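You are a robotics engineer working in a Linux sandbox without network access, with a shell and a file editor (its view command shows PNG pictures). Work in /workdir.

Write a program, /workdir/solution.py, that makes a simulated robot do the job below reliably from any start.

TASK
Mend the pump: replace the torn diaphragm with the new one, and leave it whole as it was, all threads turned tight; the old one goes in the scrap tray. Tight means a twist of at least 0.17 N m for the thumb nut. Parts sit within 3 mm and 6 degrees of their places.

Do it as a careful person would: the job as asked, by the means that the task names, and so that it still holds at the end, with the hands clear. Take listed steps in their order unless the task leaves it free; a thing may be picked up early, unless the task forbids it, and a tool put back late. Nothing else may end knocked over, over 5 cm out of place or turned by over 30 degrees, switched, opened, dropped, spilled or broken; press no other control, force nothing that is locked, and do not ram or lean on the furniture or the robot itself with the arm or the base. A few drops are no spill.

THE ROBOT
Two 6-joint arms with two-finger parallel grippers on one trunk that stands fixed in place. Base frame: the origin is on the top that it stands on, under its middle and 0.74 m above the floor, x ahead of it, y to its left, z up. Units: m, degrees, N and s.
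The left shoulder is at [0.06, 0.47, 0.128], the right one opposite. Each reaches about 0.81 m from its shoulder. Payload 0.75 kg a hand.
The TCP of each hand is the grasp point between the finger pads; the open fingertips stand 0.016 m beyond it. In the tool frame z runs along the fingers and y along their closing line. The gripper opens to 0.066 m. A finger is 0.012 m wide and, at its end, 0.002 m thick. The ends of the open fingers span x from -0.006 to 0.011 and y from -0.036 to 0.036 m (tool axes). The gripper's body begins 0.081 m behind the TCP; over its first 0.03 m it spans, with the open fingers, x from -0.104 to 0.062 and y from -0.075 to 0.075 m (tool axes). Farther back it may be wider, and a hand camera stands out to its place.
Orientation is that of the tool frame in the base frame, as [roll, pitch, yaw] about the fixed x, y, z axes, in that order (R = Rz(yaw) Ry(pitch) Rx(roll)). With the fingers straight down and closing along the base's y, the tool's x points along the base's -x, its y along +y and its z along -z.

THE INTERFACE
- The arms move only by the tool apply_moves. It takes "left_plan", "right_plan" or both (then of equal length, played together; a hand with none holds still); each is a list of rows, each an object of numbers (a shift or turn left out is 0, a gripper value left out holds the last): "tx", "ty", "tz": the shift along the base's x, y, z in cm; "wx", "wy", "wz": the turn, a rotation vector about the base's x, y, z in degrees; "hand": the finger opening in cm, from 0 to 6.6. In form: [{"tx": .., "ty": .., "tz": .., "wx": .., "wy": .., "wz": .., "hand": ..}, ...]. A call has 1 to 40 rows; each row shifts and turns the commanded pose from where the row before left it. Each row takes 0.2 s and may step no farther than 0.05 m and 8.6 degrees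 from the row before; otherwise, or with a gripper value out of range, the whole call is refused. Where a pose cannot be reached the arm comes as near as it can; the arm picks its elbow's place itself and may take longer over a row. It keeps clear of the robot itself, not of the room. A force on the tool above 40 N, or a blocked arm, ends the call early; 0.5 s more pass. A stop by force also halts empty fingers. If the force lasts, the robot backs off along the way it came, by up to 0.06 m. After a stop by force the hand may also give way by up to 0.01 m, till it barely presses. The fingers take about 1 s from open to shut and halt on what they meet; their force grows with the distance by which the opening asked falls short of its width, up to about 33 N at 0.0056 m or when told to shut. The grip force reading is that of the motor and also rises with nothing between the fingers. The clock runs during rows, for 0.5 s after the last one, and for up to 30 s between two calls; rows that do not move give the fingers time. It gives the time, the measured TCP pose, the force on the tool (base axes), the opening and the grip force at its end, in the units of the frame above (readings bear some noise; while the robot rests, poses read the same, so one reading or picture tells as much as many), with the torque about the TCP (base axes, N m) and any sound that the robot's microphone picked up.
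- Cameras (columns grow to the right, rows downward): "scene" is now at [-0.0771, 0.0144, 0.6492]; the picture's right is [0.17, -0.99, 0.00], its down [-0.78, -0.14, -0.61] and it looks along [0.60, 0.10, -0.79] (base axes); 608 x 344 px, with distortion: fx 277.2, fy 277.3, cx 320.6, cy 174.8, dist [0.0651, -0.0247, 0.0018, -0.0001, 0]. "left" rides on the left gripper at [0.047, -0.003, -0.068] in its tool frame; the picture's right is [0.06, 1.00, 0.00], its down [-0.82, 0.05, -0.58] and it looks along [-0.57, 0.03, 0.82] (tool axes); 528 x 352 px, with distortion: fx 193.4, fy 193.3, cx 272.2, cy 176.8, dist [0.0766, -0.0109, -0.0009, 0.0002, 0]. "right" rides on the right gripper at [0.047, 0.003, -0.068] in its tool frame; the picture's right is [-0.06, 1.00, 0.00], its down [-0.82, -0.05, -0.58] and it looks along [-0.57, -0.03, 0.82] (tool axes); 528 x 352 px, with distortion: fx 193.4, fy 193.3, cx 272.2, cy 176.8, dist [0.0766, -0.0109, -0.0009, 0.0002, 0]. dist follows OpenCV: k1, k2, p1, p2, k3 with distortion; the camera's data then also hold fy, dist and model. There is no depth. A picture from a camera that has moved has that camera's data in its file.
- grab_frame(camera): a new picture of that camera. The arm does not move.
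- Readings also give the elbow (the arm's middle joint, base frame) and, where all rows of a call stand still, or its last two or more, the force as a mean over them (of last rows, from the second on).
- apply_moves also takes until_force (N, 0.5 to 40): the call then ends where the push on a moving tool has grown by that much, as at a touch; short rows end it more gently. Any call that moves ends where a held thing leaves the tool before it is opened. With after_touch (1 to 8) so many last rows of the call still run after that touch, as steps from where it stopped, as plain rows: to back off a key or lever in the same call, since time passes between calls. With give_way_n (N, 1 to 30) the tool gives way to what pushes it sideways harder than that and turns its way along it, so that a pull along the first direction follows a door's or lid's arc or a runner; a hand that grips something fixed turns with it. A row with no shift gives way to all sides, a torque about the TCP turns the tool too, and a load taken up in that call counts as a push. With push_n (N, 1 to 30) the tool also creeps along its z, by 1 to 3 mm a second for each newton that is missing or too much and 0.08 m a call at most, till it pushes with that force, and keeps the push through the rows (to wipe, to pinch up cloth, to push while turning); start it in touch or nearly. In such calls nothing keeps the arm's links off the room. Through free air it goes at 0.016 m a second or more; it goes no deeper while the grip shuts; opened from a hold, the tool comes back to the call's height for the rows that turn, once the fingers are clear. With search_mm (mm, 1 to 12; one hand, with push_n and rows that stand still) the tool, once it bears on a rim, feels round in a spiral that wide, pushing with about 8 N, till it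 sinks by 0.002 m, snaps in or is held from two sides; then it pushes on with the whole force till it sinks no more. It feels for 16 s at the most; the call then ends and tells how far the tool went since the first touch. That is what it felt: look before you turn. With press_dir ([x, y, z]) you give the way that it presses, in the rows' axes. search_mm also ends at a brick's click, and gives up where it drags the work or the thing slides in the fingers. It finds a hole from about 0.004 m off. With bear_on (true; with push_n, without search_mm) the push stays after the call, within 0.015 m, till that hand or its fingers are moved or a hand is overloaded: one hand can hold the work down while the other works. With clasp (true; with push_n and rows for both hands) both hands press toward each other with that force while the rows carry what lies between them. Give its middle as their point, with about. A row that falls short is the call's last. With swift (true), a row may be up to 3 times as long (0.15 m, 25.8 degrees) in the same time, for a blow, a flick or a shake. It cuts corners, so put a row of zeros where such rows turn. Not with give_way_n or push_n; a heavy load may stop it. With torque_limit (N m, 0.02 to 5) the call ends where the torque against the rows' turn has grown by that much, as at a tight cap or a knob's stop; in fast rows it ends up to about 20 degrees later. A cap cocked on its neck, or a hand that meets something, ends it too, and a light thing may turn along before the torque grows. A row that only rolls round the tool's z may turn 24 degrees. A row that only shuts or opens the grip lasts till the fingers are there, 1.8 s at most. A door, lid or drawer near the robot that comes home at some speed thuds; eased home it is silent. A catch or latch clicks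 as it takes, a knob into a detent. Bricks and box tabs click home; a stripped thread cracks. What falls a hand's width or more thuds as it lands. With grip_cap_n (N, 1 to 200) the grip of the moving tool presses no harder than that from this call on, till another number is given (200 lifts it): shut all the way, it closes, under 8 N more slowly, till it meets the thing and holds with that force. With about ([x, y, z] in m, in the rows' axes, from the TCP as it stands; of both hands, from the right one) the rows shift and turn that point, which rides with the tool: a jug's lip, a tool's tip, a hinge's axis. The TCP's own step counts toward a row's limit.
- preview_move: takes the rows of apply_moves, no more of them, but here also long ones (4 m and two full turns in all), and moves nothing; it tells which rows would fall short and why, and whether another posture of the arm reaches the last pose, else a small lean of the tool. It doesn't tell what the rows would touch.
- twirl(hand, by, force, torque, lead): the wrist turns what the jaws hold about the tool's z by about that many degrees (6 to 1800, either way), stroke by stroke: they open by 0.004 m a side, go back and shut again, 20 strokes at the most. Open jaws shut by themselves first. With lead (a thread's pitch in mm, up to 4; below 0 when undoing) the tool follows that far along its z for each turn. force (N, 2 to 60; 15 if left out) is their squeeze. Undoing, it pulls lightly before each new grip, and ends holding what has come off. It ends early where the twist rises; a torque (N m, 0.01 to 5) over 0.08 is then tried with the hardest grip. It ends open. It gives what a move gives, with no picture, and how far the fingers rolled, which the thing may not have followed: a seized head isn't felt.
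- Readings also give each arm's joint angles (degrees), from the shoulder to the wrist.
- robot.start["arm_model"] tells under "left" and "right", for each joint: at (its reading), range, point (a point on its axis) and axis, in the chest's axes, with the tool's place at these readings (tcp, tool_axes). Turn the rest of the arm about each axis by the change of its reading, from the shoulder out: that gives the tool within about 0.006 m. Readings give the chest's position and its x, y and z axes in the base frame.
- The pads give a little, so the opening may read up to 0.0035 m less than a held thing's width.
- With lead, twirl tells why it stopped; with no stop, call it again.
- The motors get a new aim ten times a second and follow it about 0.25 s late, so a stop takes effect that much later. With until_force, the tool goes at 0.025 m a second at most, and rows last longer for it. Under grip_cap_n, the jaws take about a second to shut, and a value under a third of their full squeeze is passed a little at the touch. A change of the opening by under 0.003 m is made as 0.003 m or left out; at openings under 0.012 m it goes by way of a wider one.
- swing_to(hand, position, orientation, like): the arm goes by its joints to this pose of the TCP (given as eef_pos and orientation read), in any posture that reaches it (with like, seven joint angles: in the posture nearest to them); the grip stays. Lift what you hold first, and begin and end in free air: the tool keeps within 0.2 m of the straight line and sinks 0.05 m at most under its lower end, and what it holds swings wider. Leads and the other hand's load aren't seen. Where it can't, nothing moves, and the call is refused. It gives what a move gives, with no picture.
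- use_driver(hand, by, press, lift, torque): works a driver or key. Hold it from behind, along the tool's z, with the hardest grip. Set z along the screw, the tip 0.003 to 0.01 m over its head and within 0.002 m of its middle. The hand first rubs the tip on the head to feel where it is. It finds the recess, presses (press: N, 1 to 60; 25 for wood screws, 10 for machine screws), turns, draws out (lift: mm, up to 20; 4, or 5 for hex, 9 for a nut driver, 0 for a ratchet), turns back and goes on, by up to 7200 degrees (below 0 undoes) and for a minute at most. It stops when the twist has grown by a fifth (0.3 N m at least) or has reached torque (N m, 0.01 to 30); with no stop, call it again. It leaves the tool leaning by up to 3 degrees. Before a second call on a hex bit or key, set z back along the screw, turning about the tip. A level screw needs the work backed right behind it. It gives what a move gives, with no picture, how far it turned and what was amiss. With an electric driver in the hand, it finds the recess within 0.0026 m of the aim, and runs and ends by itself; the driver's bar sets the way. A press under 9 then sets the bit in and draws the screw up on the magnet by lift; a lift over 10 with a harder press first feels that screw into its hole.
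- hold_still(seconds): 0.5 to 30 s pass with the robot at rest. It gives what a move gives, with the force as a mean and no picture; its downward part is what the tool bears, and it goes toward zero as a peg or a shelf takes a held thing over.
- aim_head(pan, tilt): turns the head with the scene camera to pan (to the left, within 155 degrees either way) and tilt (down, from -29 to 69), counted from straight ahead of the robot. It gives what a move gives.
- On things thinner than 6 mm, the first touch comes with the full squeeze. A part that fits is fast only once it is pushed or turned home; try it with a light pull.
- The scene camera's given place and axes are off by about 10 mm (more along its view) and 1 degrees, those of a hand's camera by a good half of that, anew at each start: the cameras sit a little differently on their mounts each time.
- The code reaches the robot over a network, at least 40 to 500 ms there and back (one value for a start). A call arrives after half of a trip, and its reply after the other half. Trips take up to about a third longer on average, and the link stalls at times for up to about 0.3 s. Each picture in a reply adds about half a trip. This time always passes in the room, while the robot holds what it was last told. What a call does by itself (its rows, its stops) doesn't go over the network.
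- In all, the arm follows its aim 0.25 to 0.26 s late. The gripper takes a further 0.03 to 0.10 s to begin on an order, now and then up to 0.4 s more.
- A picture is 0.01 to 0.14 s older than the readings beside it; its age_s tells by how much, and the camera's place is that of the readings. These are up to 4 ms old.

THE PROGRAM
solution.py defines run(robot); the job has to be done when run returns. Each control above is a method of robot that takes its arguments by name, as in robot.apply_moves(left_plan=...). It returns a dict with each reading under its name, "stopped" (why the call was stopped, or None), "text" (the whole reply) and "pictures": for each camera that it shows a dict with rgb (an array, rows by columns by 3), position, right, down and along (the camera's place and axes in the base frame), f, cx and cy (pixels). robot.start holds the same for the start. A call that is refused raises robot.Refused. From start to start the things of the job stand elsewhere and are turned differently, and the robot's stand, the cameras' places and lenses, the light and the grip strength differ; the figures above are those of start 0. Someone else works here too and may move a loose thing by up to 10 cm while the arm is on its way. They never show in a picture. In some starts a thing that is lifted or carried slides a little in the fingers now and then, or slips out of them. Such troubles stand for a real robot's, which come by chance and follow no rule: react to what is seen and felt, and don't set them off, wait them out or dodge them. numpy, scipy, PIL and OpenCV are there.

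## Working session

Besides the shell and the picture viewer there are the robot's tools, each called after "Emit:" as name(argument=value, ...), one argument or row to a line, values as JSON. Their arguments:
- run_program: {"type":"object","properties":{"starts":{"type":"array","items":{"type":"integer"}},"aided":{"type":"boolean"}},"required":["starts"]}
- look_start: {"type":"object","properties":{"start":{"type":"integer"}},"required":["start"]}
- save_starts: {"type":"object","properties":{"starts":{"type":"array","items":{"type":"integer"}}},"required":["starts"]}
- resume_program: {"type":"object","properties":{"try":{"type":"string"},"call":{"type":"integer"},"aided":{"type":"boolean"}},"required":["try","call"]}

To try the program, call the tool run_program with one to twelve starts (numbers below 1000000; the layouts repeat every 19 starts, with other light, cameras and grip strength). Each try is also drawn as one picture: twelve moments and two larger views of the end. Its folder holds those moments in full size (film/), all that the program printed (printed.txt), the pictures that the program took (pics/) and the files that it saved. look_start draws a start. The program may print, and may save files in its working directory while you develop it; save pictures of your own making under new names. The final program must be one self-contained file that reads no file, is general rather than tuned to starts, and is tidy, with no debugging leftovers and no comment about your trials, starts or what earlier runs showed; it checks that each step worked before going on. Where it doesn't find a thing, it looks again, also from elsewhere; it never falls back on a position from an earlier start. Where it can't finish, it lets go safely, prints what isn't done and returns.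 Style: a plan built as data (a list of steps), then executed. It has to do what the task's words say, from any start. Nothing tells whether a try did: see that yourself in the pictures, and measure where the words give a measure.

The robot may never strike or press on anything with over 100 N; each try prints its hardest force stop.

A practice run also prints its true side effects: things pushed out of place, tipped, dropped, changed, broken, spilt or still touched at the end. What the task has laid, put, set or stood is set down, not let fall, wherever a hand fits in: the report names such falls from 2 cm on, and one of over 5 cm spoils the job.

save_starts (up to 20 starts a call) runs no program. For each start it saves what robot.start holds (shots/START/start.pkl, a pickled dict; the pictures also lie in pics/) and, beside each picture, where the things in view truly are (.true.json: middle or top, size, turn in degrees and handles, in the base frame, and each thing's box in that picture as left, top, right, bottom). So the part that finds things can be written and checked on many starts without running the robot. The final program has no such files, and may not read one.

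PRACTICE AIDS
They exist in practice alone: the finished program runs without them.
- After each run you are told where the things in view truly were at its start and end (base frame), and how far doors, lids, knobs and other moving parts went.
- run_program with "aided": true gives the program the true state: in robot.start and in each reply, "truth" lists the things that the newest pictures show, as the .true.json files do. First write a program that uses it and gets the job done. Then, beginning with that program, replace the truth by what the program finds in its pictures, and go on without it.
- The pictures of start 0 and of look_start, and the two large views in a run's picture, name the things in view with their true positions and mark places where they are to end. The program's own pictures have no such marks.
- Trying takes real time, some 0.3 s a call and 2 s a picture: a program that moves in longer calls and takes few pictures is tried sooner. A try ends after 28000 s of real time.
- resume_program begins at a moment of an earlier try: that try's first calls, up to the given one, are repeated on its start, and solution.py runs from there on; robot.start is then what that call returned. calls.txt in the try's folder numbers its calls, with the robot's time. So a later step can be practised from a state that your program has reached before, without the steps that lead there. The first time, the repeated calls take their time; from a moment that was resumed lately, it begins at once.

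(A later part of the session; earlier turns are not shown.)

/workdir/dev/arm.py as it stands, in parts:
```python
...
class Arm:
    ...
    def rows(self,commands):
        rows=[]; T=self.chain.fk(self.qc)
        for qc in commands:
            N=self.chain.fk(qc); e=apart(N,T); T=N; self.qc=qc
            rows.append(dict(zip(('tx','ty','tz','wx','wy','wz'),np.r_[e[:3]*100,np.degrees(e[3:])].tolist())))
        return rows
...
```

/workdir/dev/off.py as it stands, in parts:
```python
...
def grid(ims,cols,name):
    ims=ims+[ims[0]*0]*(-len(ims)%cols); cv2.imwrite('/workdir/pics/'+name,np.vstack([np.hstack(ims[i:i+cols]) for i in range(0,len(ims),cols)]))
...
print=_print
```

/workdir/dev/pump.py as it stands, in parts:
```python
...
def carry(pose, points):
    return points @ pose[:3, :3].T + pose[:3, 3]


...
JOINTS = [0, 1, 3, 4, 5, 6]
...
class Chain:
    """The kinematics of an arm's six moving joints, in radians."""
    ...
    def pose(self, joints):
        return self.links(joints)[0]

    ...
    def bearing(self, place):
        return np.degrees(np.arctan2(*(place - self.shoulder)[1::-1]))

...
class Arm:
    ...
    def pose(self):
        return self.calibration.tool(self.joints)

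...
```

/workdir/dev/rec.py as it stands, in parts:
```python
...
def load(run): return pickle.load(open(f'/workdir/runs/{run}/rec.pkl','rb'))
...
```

```bash
cd /workdir; sed -n 400,760p src/g_job.py; cat src/h_plan.py
```

```text
        if hold is None:
            raise Setback(f"there is no room to take the {thing.name}")
        self.travel(arm, shifted(self.pump @ hold, UP * (STUD_TIP + 0.04 - hold[2, 3])))
        arm.fingers(kind.opening)
        self.see_pump(arm.look())
        self.descend(arm, self.pump @ hold, STUD_TIP)
        self.see_pump(arm.look())
        self.shut_on(arm, thing, self.pump @ frame(thing.seat))
        arm.hold(thing, self.pump @ frame(thing.seat))
        self.draw_off(arm)

    def draw_off(self, arm):
        arm.move(shifted(arm.pose, UP * (STUD_TIP + 0.018 - (arm.pose @ arm.grip)[2, 3])), 0.004, free=False)
        arm.see_grip(arm.look())

    def part_head(self):
        """Draw the head off alone. Where the diaphragm's corners have gone with it, seat both and try anew."""
        self.find(self.head)
        for _ in range(2):
            if self.head.seat is not None:
                self.take_off(self.head)
                view = self.fitter.look()
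                corners = carry(self.pump, at(HEAD_SEAT[2], circle(0.0345, 8)[1::2]))
                nearest = np.argsort(np.linalg.norm(corners - view.place[:3, 3], axis=1))[:2]
                if top_view([view], "dark", corners[None, nearest])[0].max() < 0.4:
                    self.fit(self.head)

    def take(self, thing, first):
        """Get a thing into a hand from wherever it is. Returns that arm."""
        self.find(thing)
        if thing.seat is not None:
            (self.undo if thing.kind is NUT else self.take_off)(thing)
        elif not self.holder(thing):
            self.take_up(thing, first)
        return self.holder(thing)

    def fetch(self, thing, arm):
        """Get a thing squarely into this arm's fingers, by way of the bench if it needs both arms or righting."""
        for _ in range(6):
            if self.take(thing, arm) is arm and arm.holds_square:
                return
            self.lay_down(self.holder(thing), arm)
        raise Setback(f"the {thing.name} could not be brought into the {arm.side} hand")

    def clear_places(self, arm, taker):
        """Yields places on the bare bench that both arms reach, the handiest first."""
        places, bare = self.free[:, :2], self.free[:, 2]
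        for other in (self.tray, self.pump, *(thing.pose for thing in self.loose())):
            bare = np.minimum(bare, np.linalg.norm(places - other[:2, 3], axis=1) - 0.045)
        reach = {a: np.linalg.norm(places - a.chain.shoulder[:2], axis=1) for a in self.arms}
        farther = np.maximum(reach[arm], reach[taker])
        cost = np.linalg.norm(places - arm.pose[:2, 3], axis=1) * 0.5 + 4 * np.maximum(0.09 - bare, 0)
        cost += 3 * np.maximum(farther - 0.47, 0) + 2 * np.maximum(0.29 - reach[arm], 0)
        cost += np.maximum(0.1 - places[:, 0], 0)
        cost += 0.15 * ramp(reach[self.other(arm)], 0.66, 0.56) * (taker is arm)
        usable = (bare > 0.045) & (farther < 0.575) & (reach[arm] > 0.24)
        while usable.any():
            place = places[usable][cost[usable].argmin()]
            yield np.r_[place, 0]
            usable &= np.linalg.norm(places - place, axis=1) > 0.019

    def parking(self, arm, taker):
        """A pose for the load on the bench, as near to upright as the hand can bring it, that suits the taker too."""
        thing, kind, blocks = arm.load, arm.load.kind, self.blocks()
        tilts = [tilt + more for tilt in kind.tilts for more in (0, 6, 12, 18)]
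        tilt = next((t for t in tilts if lean_of(pitched(t) @ inv(arm.grip) @ DOWNWARD) < MOST_LEAN), 0)
        for least, place in product((0.02, 0.012, 0.003), self.clear_places(arm, taker)):
            options = [(lying(kind, place, yaw, tilt) @ inv(arm.grip), 0, yaw) for yaw in range(0, 360, 30)]
            while (yaw := choose(arm, options, blocks, least=least)) is not None:
                grasps = self.grasps(taker, thing, lying(kind, place, yaw, tilt_of(kind, pitched(tilt))))
                ideal = min(handicap for _, handicap, _ in grasps)
                if choose(taker, [g for g in grasps if g[1] < ideal + 0.009], blocks, least=least) is not None:
                    return lying(kind, place, yaw, tilt)
                options = [option for option in options if option[2] != yaw]
        raise Setback(f"there is no clear place for the {thing.name}")

    def set_down(self, arm, pose):
        """Lower the load from just above a pose till it bears, let go, and see how it lies."""
        thing = arm.load
        arm.move(shifted(pose, UP * 0.012) @ inv(arm.grip))
        depth = 0.012 - arm.lower(shifted(pose, UP * -0.012) @ inv(arm.grip))
        if abs(depth) > (0.009 if arm.grip_seen else 0.02):
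            raise Setback(f"the {thing.name} did not come to rest as expected")
        thing.place(frame((*(arm.pose @ arm.grip)[:2, 3], pose[2, 3]), pose[:3, :3]), laid=lean_of(pose) < 1,
                    astray=True)
        self.let_go(arm, 0.05)
        arm.calibration.expect("loose", thing.pose, 0.002, 0.005)
        self.see_again(arm, thing)
        thing.laid = not thing.astray and lean_of(thing.pose) < 10
        if thing.astray:
            raise Setback(f"the {thing.name} does not show where it was laid")

    def lay_down(self, arm, taker):
        """Lay an arm's load at a clear place on the bench."""
        pose = self.parking(arm, taker)
        arrived = self.gets_to(arm, shifted(pose, UP * 0.045) @ inv(arm.grip))
        if not arrived or covered(arm.look_past_load(), "green", pose, 8) > 0.08:
            self.free[:, 2] = np.minimum(self.free[:, 2], np.linalg.norm(self.free[:, :2] - pose[:2, 3], axis=1) - 0.03)
            raise Setback("something lies at the chosen place" if arrived else "there is no way to the chosen place")
        if lean_of(pose @ inv(arm.grip) @ DOWNWARD) > MOST_LEAN + 4:
            raise Setback(f"the {arm.load.name} has swung in the fingers")
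        self.set_down(arm, pose)

    def lay_aside(self, thing):
        """Take a part off the pump and lay it upright on the bench."""
        for _ in range(6):
            self.lay_down(self.take(thing, self.fitter), self.fitter)
            if thing.laid:
                return
        raise Setback(f"the {thing.name} could not be laid upright")

    def see_tray(self, arm):
        """Look at the tray from one side, where the load does not hide it."""
        stands = [fingers_down((*self.tray[:2, 3], 0.2), yaw) @ frame((-0.01, side, 0))
                  for yaw, side in product(range(0, 360, 30), (-0.16, 0.16))]
        stand = choose(arm, [(pose, 0.1 * span(pose, arm.pose), pose) for pose in stands], self.blocks())
        if stand is None:
            raise Setback("the tray is out of reach")
        self.travel(arm, stand)
        score, seen = search([arm.look_past_load()], TRAY_CUES, self.tray[:2, 3], 0.13, 0.002, range(0, 180, 3))[0]
        if score < 0.55:
            self.find_tray()
            raise Setback("the tray is not where it was")
        moved, self.tray = span(seen, self.tray), seen
        if moved > 0.04:
            raise Setback("the tray has been moved")

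    def over_tray(self, arm):
        """Bring the load over a place in the tray. Returns that place and a picture of it."""
        places = [self.tray @ upright((x, 0, TRAY_FLOOR), yaw) for x in (0, -0.015, 0.015) for yaw in (0, 90, 180, 270)]
        pose = choose(arm, [(p @ inv(arm.grip), span(p, self.tray) * 0.5, p) for p in places], self.blocks())
        if pose is None:
            raise Setback("the tray is out of reach")
        self.travel(arm, shifted(pose, UP * 0.05) @ inv(arm.grip))
        return pose, arm.look_past_load()

    def measure_tray(self, arm, view):
        """Place the tray better by its outline in a picture from close above. Returns by how much."""
        before = self.tray
        arm.calibration.expect("loose", before, 0.002, 0.004)
        fit = measure(view, TRAY_OUTLINE, *arm.calibration.predict("loose", arm.joints), tries=80, reach=24, enough=1)
        if fit.quality > 0.8:
            seen = view.place @ fit.pose
            self.tray = upright((*seen[:2, 3], 0), yaw_of(seen))
        return span(before, self.tray)

    def scrap(self, thing):
        """Lay a thing in the middle of the tray."""
        nearest = min(self.arms, key=lambda arm: arm.reach_to(self.tray))
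        arm = self.fitter if self.fitter.reach_to(self.tray) < 0.54 else nearest
        self.fetch(thing, arm)
        self.see_tray(arm)
        pose, view = self.over_tray(arm)
        if self.measure_tray(arm, view) > 0.007:
            pose, view = self.over_tray(arm)
        if covered(view, "red", pose, 11) > 0.05:
            raise Setback("the tray is not under the hand")
        self.set_down(arm, pose)
        view = thing.views[-1]
        view.hide(thing.kind.shape, inv(view.place) @ thing.pose)
        if not thing.laid or covered(view, "red", thing.pose, 10) > 0.1:
            raise Setback(f"the {thing.name} does not lie in the tray")

    def fit(self, thing):
        """Put a part over the studs and carry it down to its seat, a nut to the start of its thread."""
        self.find(thing)
        if thing.seat is not None:
            return
        arm, seat = self.fitter, thing.home + UP * THREAD_LENGTH * (thing.kind is NUT)
        self.fetch(thing, arm)
        if (place := self.seating(thing, arm.grip)) is None:
            self.lay_down(arm, arm)
            raise Setback(f"there is no room to fit the {thing.name} as it is held")

        def tool(height, aside=(0, 0)):
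            return self.pump @ shifted(place, (*aside, height - place[2, 3])) @ inv(arm.grip)

        self.travel(arm, tool(STUD_TIP + 0.02))
        height = STUD_TIP + 0.02
        for aside in PROBES:
            if height < STUD_TIP - 0.005:
                arm.move(tool(height + 0.002, aside), free=False)
            else:
                arm.move(tool(max(height, STUD_TIP + 0.004), aside), 0.004, free=False)
                self.line_up(lambda: tool(STUD_TIP + 0.004, aside))
            arm.lower(tool(seat[2] - 0.004, aside))
            arm.see_grip(arm.look())
            if (height := (inv(self.pump) @ arm.pose @ arm.grip)[2, 3]) < seat[2] + 0.003:
                break
        else:
            raise Setback(f"the {thing.name} does not go down to its seat")
        thing.place(seat=seat)
        self.let_go(arm, STUD_TIP + 0.04 - arm.pose[2, 3])
        self.check_seat(thing)

    def line_up(self, aim):
        """Bring the load over the studs, by pictures that show both."""
        arm = self.fitter
        for _ in range(3):
            view = arm.look()
            slid = arm.see_grip(view)
            if not arm.holds_square:
                raise Setback(f"the {arm.load.name} does not sit well in the fingers")
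            self.see_pump(view, 0.7)
            near = np.linalg.norm(apart(aim(), arm.pose)[:3]) < 0.003
            if not near:
                arm.move(aim(), 0.005)
            arm.settle(aim())
            if near and slid < 0.0008:
                return

    # ---- the nuts

    def on_nut(self, nut, roll, offset=0.0):
        """The tool's pose round a nut at a roll of the wrist, with the nut this far along the pads."""
        place = carry(self.pump, nut.seat + UP * NUT_GRASP_HEIGHT)
        yaw = self.fitter.chain.bearing(place) + roll - yaw_of(self.pump)
        return frame(place, self.pump[:3, :3]) @ fingers_down((0, 0, 0), yaw) @ frame((-offset, 0, 0))

    def stroke_ends(self, nut):
        """The widest range of rolls over which the hand on a nut keeps clear."""
        blocks = self.blocks(pump=False)
        runs = groupby(range(-140, 141, 10), lambda r: room(self.fitter, [self.on_nut(nut, r)], blocks, 0.035) > 0.004)
        widest = max((list(rolls) for clear, rolls in runs if clear), key=len, default=[])
        if len(widest) < 8:
            raise Setback(f"there is no room to turn the {nut.name}")
        return widest[0], widest[-1]

    def reach_nut(self, nut, roll, offset=0.0):
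        """Bring the open fingers round a nut on its stud, at a roll of the wrist."""
        arm, goal = self.fitter, self.on_nut(nut, roll)
        if span(arm.pose, goal) > 0.008 or arm.pose[2, 3] > goal[2, 3] + 0.012:
            self.travel(arm, shifted(self.on_nut(nut, roll, offset), UP * 0.03))
            arm.fingers(NUT.opening)
            self.see_pump(arm.look())
            self.descend(arm, self.on_nut(nut, roll, offset), nut.seat[2] + NUT_TOP)
        else:
            if (sunk := goal[2, 3] - arm.pose[2, 3]) > 0.003:
                arm.move(shifted(arm.pose, UP * sunk))
            arm.roll(roll - arm.rolled)
            arm.settle(self.on_nut(nut, arm.rolled, offset), 0.0006, 0.0018)

    def grip_nut(self, nut, force):
        self.shut_on(self.fitter, nut, self.pump @ frame(nut.seat), force)

    def stroke(self, nut, start, end, force, push=0.0, **options):
        """Turn a nut from one roll of the wrist to another. False if a torque limit ended it."""
        arm = self.fitter
        self.reach_nut(nut, start)
        self.grip_nut(nut, force)
        if push:
            arm.move(shifted(arm.pose, UP * -push), free=False)
        return arm.roll(end - start, **options)

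    def undo(self, nut):
        """Break a nut loose, spin it up the stud and lift it off."""
        arm = self.fitter
        low, high = self.stroke_ends(nut)
        self.reach_nut(nut, (low + high) / 2 - 20, PAD_MIDDLE)
        self.grip_nut(nut, FULL_FORCE)
        for _ in range(4):
            arm.roll(10)
        if abs(arm.torque) > 0.14:
            raise Setback(f"the {nut.name} does not come loose")
        turns, risen = (high - low) / 360, turns_up(nut)
        for _ in range(int(2 * THREAD_TURNS / turns)):
            arm.fingers(NUT_CLEARED)
            self.stroke(nut, low, high, CARRY_FORCE)
            risen += turns
            nut.seat = seat_after(nut, turns)
            if risen > THREAD_TURNS + 0.6 and self.comes_off(nut):
                return
        raise Setback(f"the {nut.name} does not come off")

    def comes_off(self, nut):
        """Try a light pull on a nut, and go on lifting if it follows."""
        arm, start = self.fitter, self.fitter.pose
        arm.move(shifted(start, UP * 0.005), 0.002, free=False)
        risen = arm.pose[2, 3] - start[2, 3]
        if risen > 0.0025:
            arm.hold(nut, self.pump @ frame(nut.seat + UP * risen))
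            self.draw_off(arm)
        return risen > 0.0025

    def run_down(self, nut):
        """Spin a nut down, at first with a light push, till it bears on the head; if it binds sooner, back it off."""
        self.fit(nut)
        arm = self.fitter
        low, high = self.stroke_ends(nut)
        turns = (high - low) / 360
        for left in reversed(range(int((THREAD_TURNS + 4) / turns))):
            push = 0.0015 * (turns_up(nut) > THREAD_TURNS / 2)
            free = self.stroke(nut, high, low, SPIN_FORCE, push, torque_limit=0.07)
            arm.fingers(NUT_CLEARED)
            nut.seat = seat_after(nut, -turns)
            if not (free and left):
                self.check_seat(nut)
                if turns_up(nut) < THREAD_TURNS / 2:
                    arm.move(shifted(arm.pose, UP * 0.035))
                    return
            if not free:
                self.stroke(nut, (low + high) / 2, high, CARRY_FORCE)
                arm.fingers(NUT_CLEARED)
        raise Setback(f"the {nut.name} does not run down")

    def tighten(self, nut):
        """Turn a nut in small steps till the twist, less the wrist's own friction, is well past tight."""
        if nut.seat is None:
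            self.run_down(nut)
        arm, best = self.fitter, 0

        def felt():
            arm.roll(-2)
            return arm.torque

        low, high = self.stroke_ends(nut)
        self.reach_nut(nut, (low + high) / 2 + 35, PAD_MIDDLE)
        friction, twists = max(np.mean([felt() for _ in range(3)]), 0.03), [0]
        self.grip_nut(nut, FULL_FORCE)
        while best < AIMED_TWIST and len(twists) < 30:
            twists.append(felt() - friction)
            best = max(best, min(twists[-2:]))
        arm.fingers(NUT.opening)
        if best < TIGHT:
            self.run_down(nut)
            raise Setback(f"the {nut.name} is not tight yet")
        arm.move(shifted(arm.pose, UP * 0.035))
        self.check_seat(nut)
        print(f"The {nut.name} is tight at {best:.2f} N m.")

    # ---- when something goes wrong

    def recover(self):
        """Take the hands straight up out of contact, opening those that hold nothing."""
        for arm in self.arms:
            if arm not in self.resting and self.pump is not None:
                if not arm.load:
                    arm.fingers(DIAPHRAGM.opening if arm.gap > 0.045 else NUT.opening)
                on_pump = span(arm.pose, self.pump) < 0.05 and arm.pose[2, 3] > 0.1
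                rise = (STUD_TIP + 0.05 if on_pump else 0.065) - arm.pose[2, 3]
                if rise > 0:
                    arm.move(shifted(arm.pose, UP * rise), 0.004, free=False)

    def empty_hands(self):
        for arm in self.arms:
            if arm.load:
                self.lay_down(arm, arm)


# ---------------------------------------------------------------- the plan

Step = namedtuple("Step", "words action arguments", defaults=[()])
ATTEMPTS = 9


def make_plan(job):
    first, second = job.nuts
    return [
        Step("find the leaflet, to keep clear of it", job.find_leaflet),
        Step("find the pump and the tray", job.survey),
        Step("measure the pump", job.measure_pump),
        Step("find the new diaphragm", job.find, [job.new]),
        Step("take the first nut off", job.lay_aside, [first]),
        Step("take the second nut off", job.lay_aside, [second]),
        Step("part the head from the torn diaphragm", job.part_head),
        Step("lay the head aside", job.lay_aside, [job.head]),
        Step("put the torn diaphragm in the scrap tray", job.scrap, [job.torn]),
        Step("fit the new diaphragm", job.fit, [job.new]),
        Step("put the head back", job.fit, [job.head]),
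        Step("put the first nut on and run it down", job.run_down, [first]),
        Step("put the second nut on and run it down", job.run_down, [second]),
        Step("tighten the first nut", job.tighten, [first]),
        Step("tighten the second nut", job.tighten, [second]),
        Step("take the hands clear", job.rest_both),
    ]


def carry_out(job, step, troubled=False):
    """Do a step, going at it again after each setback. True if it worked."""
    for _ in range(ATTEMPTS):
        try:
            if troubled:
                job.recover()
            step.action(*step.arguments)
            return True
        except (Setback, job.robot.Refused, ValueError) as trouble:
            print(f"{step.words}: {trouble}")
            troubled = True
    return False


def run(robot):
    job = Job(robot)
    plan = make_plan(job)
    for index, step in enumerate(plan):
        if not carry_out(job, step):
            for last in (Step("set down what is held", job.empty_hands), plan[-1]):
                carry_out(job, last, troubled=True)
            print("Not done:", "; ".join(left.words for left in plan[index:]))
            return
    print("The pump is mended.")
```

```bash
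cd /workdir; cat dev/tail.py dev/x2.py dev/off.py dev/sum.sh; ls runs | tail -30
```

```text
# ---- development only
import pickle as _pickle, time as _time, functools as _ft, os as _os
np.set_printoptions(precision=1, suppress=True, linewidth=220)
_T={}; _LOG=[]; _OUT=[]; _FITS=[]
_MM=np.r_[[1e3]*3,[57.3]*3]
def _say(*a): _OUT.append('%4d '%len(_LOG)+' '.join(str(x) for x in a))
class _Rec:
    def __init__(s,robot): s._r=robot; s.start=robot.start; s.Refused=robot.Refused
    def __getattr__(s,name):
        def call(**kw):
            t=_time.time()
            try: r=getattr(s._r,name)(**kw); _T[name]=_T.get(name,0)+_time.time()-t
            except s.Refused as e:
                _LOG.append((name,kw,str(e))); raise
            _LOG.append((name,kw,r))
            if r.get('stopped'): _say('   STOPPED',name,r['stopped'])
            extra=[l for l in r['text'].split('\n') if 'sound' in l.lower() or 'heard' in l.lower()]
            if extra: _say('   SOUND',extra)
            return r
        return call
def _wrap(cls,name,after=None,before=None):
    f=getattr(cls,name) if cls else globals()[name]
    @_ft.wraps(f)
    def g(*a,**k):
        if before: before(*a,**k)
        r=f(*a,**k)
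        if after: after(r,*a,**k)
        return r
    setattr(cls,name,g) if cls else globals().__setitem__(name,g)
def _nm(x): return getattr(x,'name',None) or getattr(x,'side',None) or ''
def _p(P): return 'None' if P is None else '%s y%.1f l%.1f'%(P[:3,3]*1e3,yaw_of(P),lean_of(P))
def _F(arm):
    r=_LOG[-1][2]; return 'F%s'%np.array(r[arm.side+'_force'])
def _truth(name):
    for n,k,r in _LOG[::-1]:
        if n=='grab_frame': return [(t['centre'],t['yaw'],t['tilt']) for t in r.get('truth') or [] if t['name']==name]
for _n in 'take_up take_off fetch lay_down scrap fit undo run_down tighten sight measure_pump survey recover set_down check_seat shut_on see_tray'.split():
    _wrap(Job,_n,before=lambda s,*a,_n=_n,**k:_say('>',_n,*[_nm(x) for x in a if _nm(x)]))
_wrap(Job,'find',before=lambda s,t:t.astray and _say('> find',t.name,_p(t.pose)))
def _m(r,view,shape,guess,spread,*a,**k):
    _say('      fit#%d q%.2f'%(len(_FITS),r.quality),untwist(inv(guess)@r.pose)*_MM); _FITS.append((view,shape,r,a[0] if a else ()) if _os.environ.get('REPLAY') else None)
_wrap(None,'measure',_m)
_wrap(None,'search',lambda r,*a,**k:_say('      search',*['%.2f %s'%(s,_p(P)) for s,P in r[:2]]))
_wrap(None,'covered',lambda r,v,c,*a:_say('    covered',c,'%.3f'%r))
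_wrap(None,'likeliest_lie',lambda r,v,p:_say('      lie',len(v),_p(r)))
_wrap(None,'best_route',lambda r,arm,*a:_say('    route',arm.side,r and [(arm.chain.pose(q)[:3,3]*1e3).round() for q in r]))
_wrap(Arm,'settle',lambda r,a,P,*x:_say('    settle',apart(a.pose,P)*_MM))
_wrap(Arm,'lower',lambda r,a,P:_say('    lower',apart(a.pose,P)*_MM,_F(a)))
_wrap(Arm,'roll',lambda r,a,by,**k:_say('    roll %.0f'%a.rolled,'Mz',_LOG[-1][2][a.side+'_torque'][2],_F(a),'gap',a.gap,r) if a.gap<0.03 else None)
_wrap(Arm,'see_grip',lambda r,a,v:_say('    grip',untwist(a.grip@DOWNWARD)*_MM,'gap',a.gap,'square',a.holds_square,'world',_p(a.pose@a.grip)))
_wrap(Job,'track',lambda r,s,a,t,v,**k:_say('    track',t.name,r and _p(t.pose),r and [round(float(t.kind.mark(v,r.pose@upright((0,0,0),k))),2) for k in t.kind.alike]))
_wrap(Job,'see_seated',lambda r,s,t,v:_say('    seated',t.name,r,None if t.seat is None else t.seat*1e3))
_wrap(Job,'measure_pump',lambda r,s:_say('    pump',_p(s.pump),np.degrees(s.fitter.calibration.state[:6]),s.fitter.calibration.state[6:12]*_MM))
_wrap(Job,'measure_tray',lambda r,s,*a:_say('    tray moved %.1f'%(r*1e3),_p(s.tray)))
import copy as _copy
_SNAPS={}; _JOB=[]; _AK=('command','way','grip','grip_seen','finger_quality')
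def _snap(job):
    return _copy.deepcopy(dict(arms=[dict(cal={k:getattr(a.calibration,k) for k in ('state','spread','anchors','nominal_mount')},fr=vars(a.friction),load=a.load and a.load.name,
        **{k:getattr(a,k) for k in _AK+('joints','gap')},resting=a in job.resting) for a in job.arms],
        things=[{k:v for k,v in vars(t).items() if k not in ('kind','views')} for t in job.things],fitter=job.fitter and job.fitter.side,**{k:getattr(job,k) for k in ('pump','tray','leaflet')}))
def _restore(job,s,live=False):
    s=_copy.deepcopy(s)
    for t,d in zip(job.things,s['things']): vars(t).update(d); t.views=[]
    job.resting.clear()
    for a,d in zip(job.arms,s['arms']):
        vars(a.calibration).update(d['cal']); vars(a.friction).update(d['fr']); a.load=next((t for t in job.things if t.name==d['load']),None)
        for k in _AK+(() if live else ('joints','gap')): setattr(a,k,d.get(k))
        if d['resting']: job.resting.add(a)
    job.fitter=next((a for a in job.arms if a.side==s['fitter']),None)
    for k in ('pump','tray','leaflet'): setattr(job,k,s[k])
_wrap(Job,'__init__',lambda r,s,*a:_JOB.append(s))
_wrap(Arm,'look',lambda r,a:_SNAPS.__setitem__(('look',len(_LOG)),_snap(_JOB[-1])))
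_wrap(None,'carry_out',before=lambda job,step,**k:(_say('STEP',step.words),_SNAPS.__setitem__(('step',len(_LOG)),_snap(job))))
_print=print
def print(*a,**k): _say('!!',*a); _print('[%d]'%len(_LOG),*a,**k)
_run=run
def run(robot):
    t=_time.time()
    try: _run(_Rec(robot))
    finally:
        if not _os.environ.get('REPLAY'):
            open('trace.txt','w').write('\n'.join(_OUT)+'\n'); _pickle.dump((robot.start,_LOG),open('rec.pkl','wb')); _pickle.dump((_SNAPS,_JOB[-1].free),open('snaps.pkl','wb'))
        _print('calls',len(_LOG),'real %.0f s'%(_time.time()-t),{k:round(v) for k,v in _T.items()},'cpu %.0f'%_time.process_time())

_wrap(Job,'see_askew',lambda r,s,t,v:_say('    askew',t.name,r))
_wrap(Job,'confirm',lambda r,s,a,t:_say('    confirm',t.name,r))

def _nuts(): 
    for n,k,r in _LOG[::-1]:
        if n=='grab_frame': return [((np.array(t['centre'])*1e3).round().tolist(),t['tilt']) for t in r.get('truth') or [] if 'nut' in t['name']]
def _drop(job,thing):
    arm=job.holder(thing); arm.load=None; thing.place(arm.pose@arm.grip,astray=True); arm.fingers(0.042)
    job.robot.hold_still(seconds=1.5); arm.look()
def _run(robot):
    job=Job(robot); rng=np.random.default_rng(int(abs(robot.start['left_eef_pos'][0]*1e4)+abs(robot.start['right_eef_pos'][1]*1e6)+robot.start['pictures']['left']['rgb'].sum()))
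    for step in make_plan(job)[:4]: carry_out(job,step)
    arm=job.fitter; count=0
    for t in job.nuts:
        if not carry_out(job,Step('first',job.fetch,[t,arm])): return
        while count<8:
            count+=1; mode=rng.choice(['stud','pump','path','path','low']); a=rng.uniform(0,6.28); u=np.array([np.cos(a),np.sin(a),0])
            def go():
                job.fetch(t,arm)
                if mode in('stud','pump'):
                    d,h=(rng.uniform(0.001,0.004),rng.uniform(0.001,0.012)) if mode=='stud' else (rng.uniform(0.005,0.06),rng.uniform(0.015,0.06))
                    place=job.seating(t,arm.grip); P=job.pump@shifted(place,u*d+UP*(STUD_TIP+h-place[2,3]))@inv(arm.grip)
                    job.travel(arm,shifted(P,UP*0.02)); arm.move(P,0.005); arm.settle(P)
                else:
                    P=job.parking(arm,arm); s=rng.uniform(0,1) if mode=='path' else 0
                    P=shifted(P,UP*(0.045+(0.2*rng.uniform(0.3,1) if mode=='path' else 0))+(job.pump[:3,3]-P[:3,3])*s*0.7)
                    P=shifted(P,UP*(0.2-P[2,3])*(P[2,3]<0.2 and span(P,job.pump)<0.14))
                    job.travel(arm,P@inv(arm.grip))
            if not carry_out(job,Step('go',go)): return
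            _drop(job,t); n=len(_LOG); print('DROP',mode,_nuts())
            ok=carry_out(job,Step('back',job.fetch,[t,arm]),troubled=True); print('RESULT',ok,len(_LOG)-n)
            if not ok: break
        if count>=8: break
    carry_out(job,Step('set down',job.empty_hands),troubled=True); job.rest_both()
ATTEMPTS=4
# offline access to a run's pictures with the present code
import os,pickle,numpy as np,cv2; os.environ['REPLAY']='1'
exec(compile(open('/workdir/dev/pump.py').read()+open('/workdir/dev/tail.py').read(),'sol','exec'))
class Run:
    def __init__(s,run):
        d=f'/workdir/runs/{run}/'; s.start,s.L=pickle.load(open(d+'rec.pkl','rb')); s.snaps,s.free=pickle.load(open(d+'snaps.pkl','rb')); s.Refused=KeyError
        s.job=Job(s); s.job.free=s.free; s.looks=sorted(n for k,n in s.snaps if k=='look')
    def grab_frame(s,camera): return s.L[s.n-1][2]
    def at(s,n):
        s.n=n; _restore(s.job,s.snaps['look',n]); arm=s.job.arms[s.L[n-1][1]['camera']=='right']; return arm,arm.look()
    def truth(s,name): return [t for t in s.L[s.n-1][2].get('truth') or [] if name in t['name']]
def draw(view,shape,pose,covers=(),z=4,img=None,col=(255,0,255)):
    img=cv2.resize(view.picture['rgb'][...,::-1],None,fx=z,fy=z,interpolation=cv2.INTER_CUBIC) if img is None else img
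    for p in visible_edges(view,shape,pose,covers)[1]: cv2.circle(img,tuple(np.rint((p+.5)*z-.5).astype(int).tolist()),1,col,-1)
    return img
def crop(img,c,r,z=4):
    x,y=np.rint(np.array(c)*z).astype(int); return cv2.getRectSubPix(img,(2*r*z,2*r*z),(float(x),float(y)))
def grid(ims,cols,name):
    ims=ims+[ims[0]*0]*(-len(ims)%cols); cv2.imwrite('/workdir/pics/'+name,np.vstack([np.hstack(ims[i:i+cols]) for i in range(0,len(ims),cols)]))
def flush():
    _print('\n'.join(_OUT)); _OUT.clear()
print=_print
#!/bin/bash
# sum.sh BATCH: per try, the twist reached, the stops, and the hardest reading
cd /workdir/dev; python - "$@" <<'P'
from off import *
import glob,sys,re
for d in sorted(glob.glob('/workdir/runs/%s_*'%sys.argv[1])):
    s,L=pickle.load(open(d+'/rec.pkl','rb')); T=open(d+'/trace.txt').read()
    F=max(np.linalg.norm(r[a+'_force']) for n,k,r in L if isinstance(r,dict) and 'left_force' in r for a in ('left','right'))
    tw=[max(map(abs,map(float,re.findall(r'Mz (\S+)',p))),default=0) for p in T.split('STEP ') if p.startswith('tighten')]
    rd=[(p.count('> shut_on'),p.count('False')) for p in T.split('STEP ') if 'run it down' in p[:45]]
    ref=[r[:60] for n,k,r in L if isinstance(r,str)]
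    print(os.path.basename(d),'F %.0f'%F,'twist',tw,'run-down',rd,ref)
P
045_start408
045_start409
045_start410
045_start411
046_start404
046_start407
047_start141
047_start217
047_start225
047_start231
047_start404
047_start412
047_start413
047_start414
047_start415
047_start416
047_start417
047_start418
048_start0
048_start1
048_start10
048_start2
048_start225
048_start231
048_start3
048_start5
048_start6
048_start7
048_start8
048_start9
```

```bash
cd /workdir/dev; ls -d ../runs/*/rec.pkl | sed 's/_start.*//' | sort | uniq -c | tail -20; cat > t54.py <<'P'
from off import *
import glob,sys
for d in sorted(sum([glob.glob('/workdir/runs/%s_*'%b) for b in sys.argv[1:]],[])):
    if not os.path.exists(d+'/rec.pkl'): continue
    s,L=pickle.load(open(d+'/rec.pkl','rb')); out=[]
    for side,sg in (('left',1),('right',-1)):
        ch=Chain(s,side); rows=[]
        for n,k,r in L:
            if isinstance(r,dict) and side+'_joint angles' in r:
                q=np.radians(r[side+'_joint angles'])[JOINTS]
                if rows and np.abs(q-rows[-1]).max()<0.02: continue
                rows.append(q)
        W=[];C=[]
        for q in rows:
            P=ch.pose(q); w=carry(P,np.array([0,0,-0.2])); W.append((sg*(w[1]-ch.shoulder[1]),sg*(P[1,3]-ch.shoulder[1]),abs(ch.bearing(w)),P[0,3]))
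            rel=(P[:3,3]-ch.shoulder)[:2]; C.append(np.hypot(rel[0]-np.clip(rel[0],-0.07,0),rel[1]))
        W=np.array(W); Q=np.degrees(rows)
        out.append('%s out %.2f/%.2f bear %3.0f x %.2f caps %.2f q4 %4.0f q3 %3.0f'%(side[0],*W.max(0)[:3],W[:,3].min(),min(C),Q[:,4].min(),np.abs(Q[:,3]).max()))
    print(os.path.basename(d).ljust(14),' | '.join(out))
P
python t54.py 043 044 047 048
```

```text
      1 ../runs/027
      1 ../runs/028
      2 ../runs/029
      6 ../runs/030
     12 ../runs/031
     12 ../runs/032
      1 ../runs/033
      1 ../runs/034
      1 ../runs/035
      1 ../runs/036
      1 ../runs/037
      1 ../runs/038
     12 ../runs/039
     12 ../runs/040
     11 ../runs/041
     11 ../runs/043
     11 ../runs/044
      2 ../runs/046
     12 ../runs/047
     12 ../runs/048
043_start212   l out 0.00/0.00 bear 108 x -0.02 caps 0.22 q4   47 q3   6 | r out -0.00/0.01 bear  86 x 0.09 caps 0.24 q4   46 q3   4
043_start214   l out 0.00/0.01 bear  92 x 0.06 caps 0.17 q4   44 q3   4 | r out 0.00/-0.00 bear  89 x 0.06 caps 0.24 q4   49 q3   3
043_start215   l out 0.00/0.01 bear  84 x 0.12 caps 0.23 q4   48 q3   3 | r out -0.00/0.00 bear  82 x 0.11 caps 0.24 q4   69 q3   1
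043_start216   l out 0.00/0.00 bear  76 x 0.14 caps 0.24 q4   51 q3   3 | r out 0.00/0.00 bear  91 x 0.05 caps 0.20 q4   46 q3   2
043_start217   l out -0.00/0.00 bear 100 x 0.01 caps 0.22 q4   50 q3   1 | r out 0.00/0.01 bear  92 x 0.06 caps 0.24 q4   50 q3   4
043_start218   l out -0.00/0.00 bear  84 x 0.09 caps 0.22 q4   40 q3   2 | r out -0.00/-0.00 bear   0 x 0.30 caps 0.24 q4  109 q3   0
043_start219   l out 0.00/0.00 bear  81 x 0.12 caps 0.22 q4   46 q3   2 | r out 0.00/0.01 bear  69 x 0.17 caps 0.23 q4   53 q3   3
043_start220   l out 0.00/-0.00 bear  86 x 0.08 caps 0.24 q4   47 q3   4 | r out 0.00/0.00 bear  86 x 0.08 caps 0.20 q4   46 q3   1
043_start221   l out 0.00/0.01 bear  86 x 0.10 caps 0.22 q4   49 q3   2 | r out 0.00/0.00 bear  85 x 0.09 caps 0.23 q4   67 q3   1
043_start222   l out 0.00/0.01 bear  86 x 0.09 caps 0.24 q4   48 q3   3 | r out 0.00/0.00 bear  76 x 0.10 caps 0.17 q4   47 q3   1
043_start223   l out 0.00/0.01 bear  87 x 0.09 caps 0.16 q4   44 q3   6 | r out 0.00/0.00 bear  93 x 0.04 caps 0.24 q4   44 q3   2
044_start224   l out 0.00/0.01 bear  86 x 0.09 caps 0.22 q4   49 q3   2 | r out 0.00/-0.00 bear  82 x 0.11 caps 0.24 q4   69 q3   2
044_start225   l out 0.00/0.00 bear  77 x 0.15 caps 0.23 q4   57 q3   2 | r out 0.00/0.00 bear  89 x 0.05 caps 0.22 q4   47 q3   5
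044_start226   l out 0.00/0.00 bear   0 x 0.30 caps 0.24 q4  102 q3   0 | r out -0.00/0.01 bear  79 x 0.15 caps 0.24 q4   46 q3   6
044_start227   l out 0.00/0.01 bear  87 x 0.09 caps 0.24 q4   48 q3   4 | r out 0.00/0.00 bear  70 x 0.20 caps 0.24 q4   54 q3   1
044_start228   l out 0.00/-0.00 bear  86 x 0.08 caps 0.20 q4   48 q3   1 | r out 0.00/-0.00 bear  71 x 0.20 caps 0.24 q4   69 q3   1
044_start229   l out 0.00/0.01 bear  81 x 0.13 caps 0.23 q4   45 q3   4 | r out 0.00/-0.00 bear  60 x 0.23 caps 0.24 q4   62 q3   1
044_start231   l out 0.00/0.00 bear 107 x -0.03 caps 0.21 q4   46 q3   2 | r out -0.00/0.01 bear  87 x 0.09 caps 0.24 q4   52 q3   3
044_start232   l out 0.00/0.00 bear 103 x -0.01 caps 0.24 q4   55 q3   2 | r out 0.00/0.01 bear 159 x -0.20 caps 0.18 q4   47 q3  42
044_start251   l out 0.00/0.00 bear  89 x 0.06 caps 0.23 q4   55 q3   2 | r out 0.00/0.01 bear 138 x -0.20 caps 0.22 q4   48 q3  42
044_start289   l out 0.00/0.00 bear  83 x 0.09 caps 0.24 q4   26 q3  25 | r out 0.00/0.01 bear 117 x -0.07 caps 0.21 q4   47 q3   3
044_start308   l out 0.00/0.00 bear  89 x 0.06 caps 0.24 q4   54 q3   2 | r out 0.00/0.01 bear 151 x -0.20 caps 0.19 q4   47 q3  42
047_start141   l out 0.00/0.00 bear 101 x 0.01 caps 0.23 q4   48 q3   1 | r out 0.00/0.01 bear  93 x 0.06 caps 0.24 q4   50 q3   4
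047_start217   l out 0.00/0.00 bear 101 x 0.01 caps 0.23 q4   49 q3   1 | r out 0.00/0.01 bear  93 x 0.05 caps 0.24 q4   50 q3   5
047_start225   l out 0.00/-0.00 bear  85 x 0.11 caps 0.24 q4  105 q3   1 | r out 0.00/0.00 bear 124 x -0.12 caps 0.16 q4   60 q3  29
047_start231   l out 0.28/0.25 bear 168 x -0.16 caps 0.10 q4   46 q3   1 | r out 0.00/0.00 bear  91 x 0.06 caps 0.24 q4   67 q3   0
047_start404   l out 0.00/0.01 bear  91 x 0.06 caps 0.18 q4   44 q3   4 | r out 0.00/0.00 bear  92 x 0.05 caps 0.24 q4   49 q3   2
047_start412   l out -0.00/0.01 bear  89 x 0.07 caps 0.22 q4   48 q3   3 | r out 0.00/-0.00 bear  77 x 0.10 caps 0.17 q4   48 q3   1
047_start413   l out 0.00/0.01 bear  86 x 0.10 caps 0.17 q4   44 q3   5 | r out -0.00/-0.00 bear  93 x 0.04 caps 0.24 q4   44 q3   2
047_start414   l out -0.00/0.01 bear  86 x 0.10 caps 0.17 q4   48 q3  15 | r out 0.00/-0.00 bear  83 x 0.10 caps 0.24 q4   69 q3   1
047_start415   l out 0.00/0.00 bear  77 x 0.14 caps 0.23 q4   55 q3   2 | r out 0.00/0.00 bear  89 x 0.05 caps 0.21 q4   46 q3   5
047_start416   l out -0.00/0.00 bear  62 x 0.29 caps 0.24 q4  110 q3   0 | r out -0.00/0.01 bear  77 x 0.16 caps 0.24 q4   23 q3  90
047_start417   l out 0.00/0.01 bear  87 x 0.09 caps 0.24 q4   46 q3   2 | r out 0.00/0.00 bear  65 x 0.20 caps 0.24 q4   54 q3   1
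047_start418   l out 0.00/-0.00 bear  86 x 0.07 caps 0.19 q4   48 q3   2 | r out 0.00/0.00 bear  67 x 0.21 caps 0.24 q4   69 q3   0
048_start0     l out 0.19/0.19 bear  88 x 0.07 caps 0.21 q4   18 q3  95 | r out -0.00/0.00 bear  74 x 0.13 caps 0.16 q4   15 q3  11
048_start1     l out 0.00/0.01 bear  89 x 0.08 caps 0.24 q4   26 q3  51 | r out 0.00/0.00 bear 107 x -0.02 caps 0.23 q4   10 q3 102
048_start10    l out 0.28/0.28 bear 168 x -0.35 caps 0.10 q4   61 q3  30 | r out 0.21/0.21 bear 107 x 0.02 caps 0.10 q4   67 q3   2
048_start2     l out 0.41/0.41 bear 169 x -0.41 caps 0.09 q4   63 q3   4 | r out 0.23/0.23 bear 146 x -0.12 caps 0.11 q4    9 q3  92
048_start225   l out 0.00/-0.00 bear  86 x 0.10 caps 0.23 q4   53 q3  48 | r out 0.00/-0.00 bear 111 x -0.06 caps 0.19 q4   21 q3  44
048_start231   l out 0.23/0.23 bear 165 x -0.17 caps 0.09 q4   46 q3  54 | r out 0.21/0.20 bear 121 x -0.10 caps 0.10 q4   68 q3   2
048_start3     l out 0.00/-0.00 bear 114 x -0.06 caps 0.23 q4    6 q3  61 | r out 0.00/0.00 bear  76 x 0.16 caps 0.24 q4   99 q3   0
048_start5     l out 0.00/0.01 bear  97 x 0.03 caps 0.17 q4   48 q3   3 | r out 0.00/0.00 bear  95 x 0.03 caps 0.24 q4   78 q3   1
048_start6     l out 0.00/0.01 bear 105 x -0.02 caps 0.23 q4   33 q3  31 | r out 0.00/0.01 bear  93 x 0.04 caps 0.23 q4    1 q3  38
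048_start7     l out -0.00/0.00 bear   0 x 0.30 caps 0.24 q4  109 q3   0 | r out 0.00/0.00 bear 127 x -0.09 caps 0.18 q4   -5 q3  81
048_start8     l out -0.00/0.00 bear 101 x 0.00 caps 0.23 q4   19 q3  66 | r out 0.00/0.00 bear   0 x 0.30 caps 0.24 q4  109 q3   0
048_start9     l out 0.00/0.00 bear  88 x 0.08 caps 0.22 q4   22 q3  44 | r out 0.00/-0.00 bear  87 x 0.08 caps 0.24 q4   87 q3   3
```

View /workdir/start0/pics/000_scene.png

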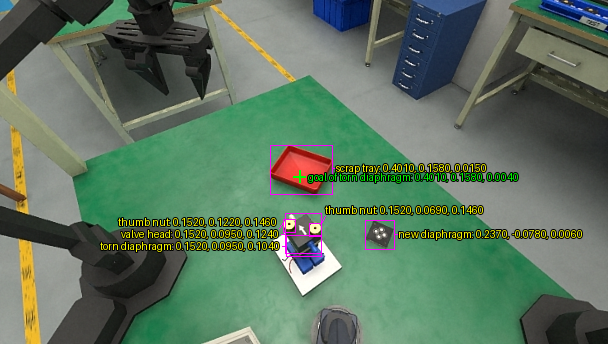

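```bash
cd /workdir; grep -n "def sight" -A22 src_047/g_job.py; cat dev/ed.py; cat dev/t52.py; cat dev/t53.py
```

```text
231:    def sight(self, arm, thing, place, sides=2):
232-        """Go and look round a place for a loose thing, from other sides if the first shows nothing."""
233-        tried = []
234-        for pose in self.viewpoints(arm, place):
235-            if all(pose[2, 3] > 0.15 and abs(wrap(yaw_of(pose) - yaw)) > 80 for yaw in tried):
236-                tried.append(yaw_of(pose))
237-                if self.gets_to(arm, pose) and self.see_loose(arm, thing, arm.look(), place):
238-                    return True
239-                if len(tried) == sides:
240-                    break
241-        return False
242-
243-    def guesses(self, thing):
244-        """Yields places to look at, each with a number of sides: the last one, the head's finds, and all round."""
245-        kind, tried = thing.kind, []
246-        if thing.pose is not None:
247-            yield thing.pose, 3
248-        for pose, view in self.spot(kind.cues, 0.0025, kind.yaws, 0.7):
249-            if len(tried) < 5 and self.may_be(thing, pose, view) and all(span(pose, t) > 0.05 for t in tried):
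250-                tried.append(pose)
251-                yield pose, 2
252-        centre = (self.pump if thing.pose is None else thing.pose)[:2, 3]
253-        for place in at(0, circle(0.17, 6, centre), circle(0.34, 10, centre)):
def sub(f,a,b,n=1):
    import glob; f=glob.glob('/workdir/src/%s_*.py'%f)[0] if len(f)==1 else f
    s=open(f).read(); assert s.count(a)==n,(f,a,s.count(a)); open(f,'w').write(s.replace(a,b))
import pickle,numpy as np,collections
D=pickle.load(open('t51_0.pkl','rb'))+pickle.load(open('t51_1.pkl','rb'))
T=np.array([t for t in (0,45,90,180) for y in (range(0,360,15) if t%180 else [0])]); cls=lambda t:min((0,45,90,180),key=lambda c:abs(c-t))
G=[d for d in D if d[6] is not None and d[5]>0.8 and d[6]['sh']>0.8]
print(len(D),len(G),collections.Counter(cls(d[4]) for d in G))
def score(r,wb=0.2,wq=0,up=0.05):
    s=r['A']/max(r['A'].max(),300e-6)+wb*r['B']+up*(T==0)
    q=np.array([np.nanmax(r['Q'][T==t]) for t in T]); return s+wq*q
for wb,wq,up in ((0.2,0,0.05),(0.2,0,0),(0.1,0,0.02),(0,0,0),(0.2,0.2,0.02),(0.2,0.5,0.02),(0.1,0.3,0.02),(0.1,0.15,0.02)):
    C=collections.Counter((cls(d[4]),int(T[score(d[6],wb,wq,up).argmax()])) for d in G)
    # votes over an episode
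    E=collections.Counter(); votes={}; bad=[]
    for d in G:
        key=(d[0],tuple((d[3]*200).round()),cls(d[4])); v,m=votes.get(key,(0,0)); v=0.8*v+score(d[6],wb,wq,up); votes[key]=(v,m+1)
        if m>=1:
            E[cls(d[4]),int(T[v.argmax()])]+=1
            if cls(d[4])!=T[v.argmax()]: bad.append((d[0][4:],d[1],d[4],int(T[v.argmax()])))
    print(wb,wq,up,'single wrong',sum(n for (a,b),n in C.items() if a!=b),{k:n for k,n in C.items() if k[0]!=k[1]},'| votes wrong',len(bad),'of',sum(E.values()),{k:n for k,n in E.items() if k[0]!=k[1]})
    if (wb,wq,up) in((0.2,0,0.05),(0.1,0.3,0.02)): print('    ',bad)
from off import *
import off
cases=[('048_start3',398,411,1),('048_start5',145,163,0),('048_start5',340,354,1),('048_start6',616,640,1),('048_start9',453,472,0),('048_start10',232,249,0),('048_start231',672,697,1),('048_start6',410,447,0)]
ims=[]
for name,a,b,k in cases:
    R=Run(name); best=None
    for side in ('left','right'):
        ns=[n for n in R.looks if a<n<=b and R.L[n-1][1]['camera']==side]
        for n in ns[::-1]:
            arm,v=R.at(n); J=R.job; t=J.nuts[k]
            if t.pose is None or not J.see_loose(arm,t,v,t.pose): continue
            tr=R.truth('nut'); 
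            if min(np.linalg.norm(np.array(x['centre'])[:2]-t.pose[:2,3]) for x in tr)>0.03: continue
            B=J.blocks(but=t); res=[]
            def top(tools,gap):
                c=[(room(arm,[shifted(T,UP*z) for z in (0,0.02,0.045)],B,gap),i) for i,T in enumerate(tools) if arm.posture(T) is not None]
                if not c: return 'none'
                m,i=max(c); P=[shifted(tools[i],UP*z) for z in (0,0.02,0.045)]; j=np.argmin([room(arm,P,[q],gap) for q in B])
                return '%.0f(%s)'%(m*1e3,(B[j].half*1e3).round().astype(int).tolist())
            base=[g[0] for g in J.grasps(arm,t,t.pose)]; mid=carry(t.pose,UP*0.011)
            about=lambda T,ax,d: frame(mid)@frame(axes=turn(ax*np.radians(d)))@frame(-mid)@T
            rolled=[about(T,T[:3,0]*(1,1,0)/np.linalg.norm(T[:2,0]),d) for T in base for d in (0,-18,18)]
            yawed=[about(T,UP,d) for T in base for d in (0,-15,15)]
            anyyaw=[about(T,UP,d) for T in base[:7] for d in range(0,360,30)]
            print(name[4:],side,'fitter' if arm is J.fitter else '',n,off._p(t.pose),[x['tilt'] for x in tr],'| base',top(base,0.042),'narrow',top(base,0.033),'roll',top(rolled,0.042),'yaw',top(yawed,0.042),'any',top(anyyaw,0.01))
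            if best is None:
                best=np.ascontiguousarray(v.picture['rgb'][...,::-1]); cv2.putText(best,f'{name[4:]} {n}',(5,18),0,0.6,(255,255,0),2); ims.append(best)
            break
grid(ims,3,'a.png')
```

```bash
cd /workdir/dev; cat > t55.py <<'P'
from off import *
import glob,sys,json
ims=[]
for d in sorted(glob.glob('/workdir/runs/043_*')+glob.glob('/workdir/runs/044_*')):
    snaps,free=pickle.load(open(d+'/snaps.pkl','rb'))
    hull=cv2.convexHull(free[free[:,2]>0.015,:2].astype(np.float32))
    s=[v for k,v in snaps.items() if k[0]=='step'][4]
    new=s['things'][4]['pose']
    print(os.path.basename(d),[round(cv2.pointPolygonTest(hull,P[:2,3].tolist(),True),2) for P in (new,s['pump'],s['tray'])],(new[:2,3]).round(2).tolist())
    im=np.zeros((121,121,3),np.uint8); im[...,1]=(free[:,2].reshape(121,121)>0)*150
    im=cv2.resize(im,None,fx=2,fy=2,interpolation=cv2.INTER_NEAREST)
    cv2.polylines(im,[((hull-(-0.4,-0.6))*200).astype(np.int32)],True,(255,255,255))
    ims.append(np.pad(im,((2,2),(2,2),(0,0)),constant_values=80))
grid(ims,6,'hulls.png')
P
python t55.py
```

```text
043_start212 [0.33, 0.39, 0.31] [0.11, 0.15]
043_start214 [0.23, 0.41, 0.3] [0.06, 0.24]
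043_start215 [0.36, 0.38, 0.24] [0.12, -0.03]
043_start216 [0.21, 0.4, 0.38] [0.29, -0.29]
043_start217 [0.27, 0.4, 0.3] [0.01, 0.13]
043_start218 [0.36, 0.32, 0.3] [0.22, 0.18]
043_start219 [0.24, 0.37, 0.36] [0.2, -0.14]
043_start220 [0.26, 0.27, 0.3] [0.08, -0.2]
043_start221 [0.32, 0.39, 0.33] [0.11, -0.08]
043_start222 [0.2, 0.34, 0.31] [0.13, -0.25]
043_start223 [0.29, 0.41, 0.3] [0.19, 0.28]
044_start224 [0.34, 0.29, 0.32] [0.11, -0.06]
044_start225 [0.26, 0.4, 0.42] [0.28, -0.18]
044_start226 [0.2, 0.4, 0.29] [0.15, -0.03]
044_start227 [0.24, 0.25, 0.3] [0.23, -0.12]
044_start228 [0.24, 0.36, 0.29] [0.24, -0.08]
044_start229 [0.18, 0.4, 0.27] [0.27, -0.13]
044_start231 [0.33, 0.39, 0.32] [0.11, 0.15]
044_start232 [0.21, 0.38, 0.29] [0.43, -0.06]
044_start251 [0.23, 0.39, 0.31] [0.43, -0.06]
044_start289 [0.22, 0.38, 0.3] [0.43, -0.06]
044_start308 [0.21, 0.39, 0.29] [0.43, -0.06]
```

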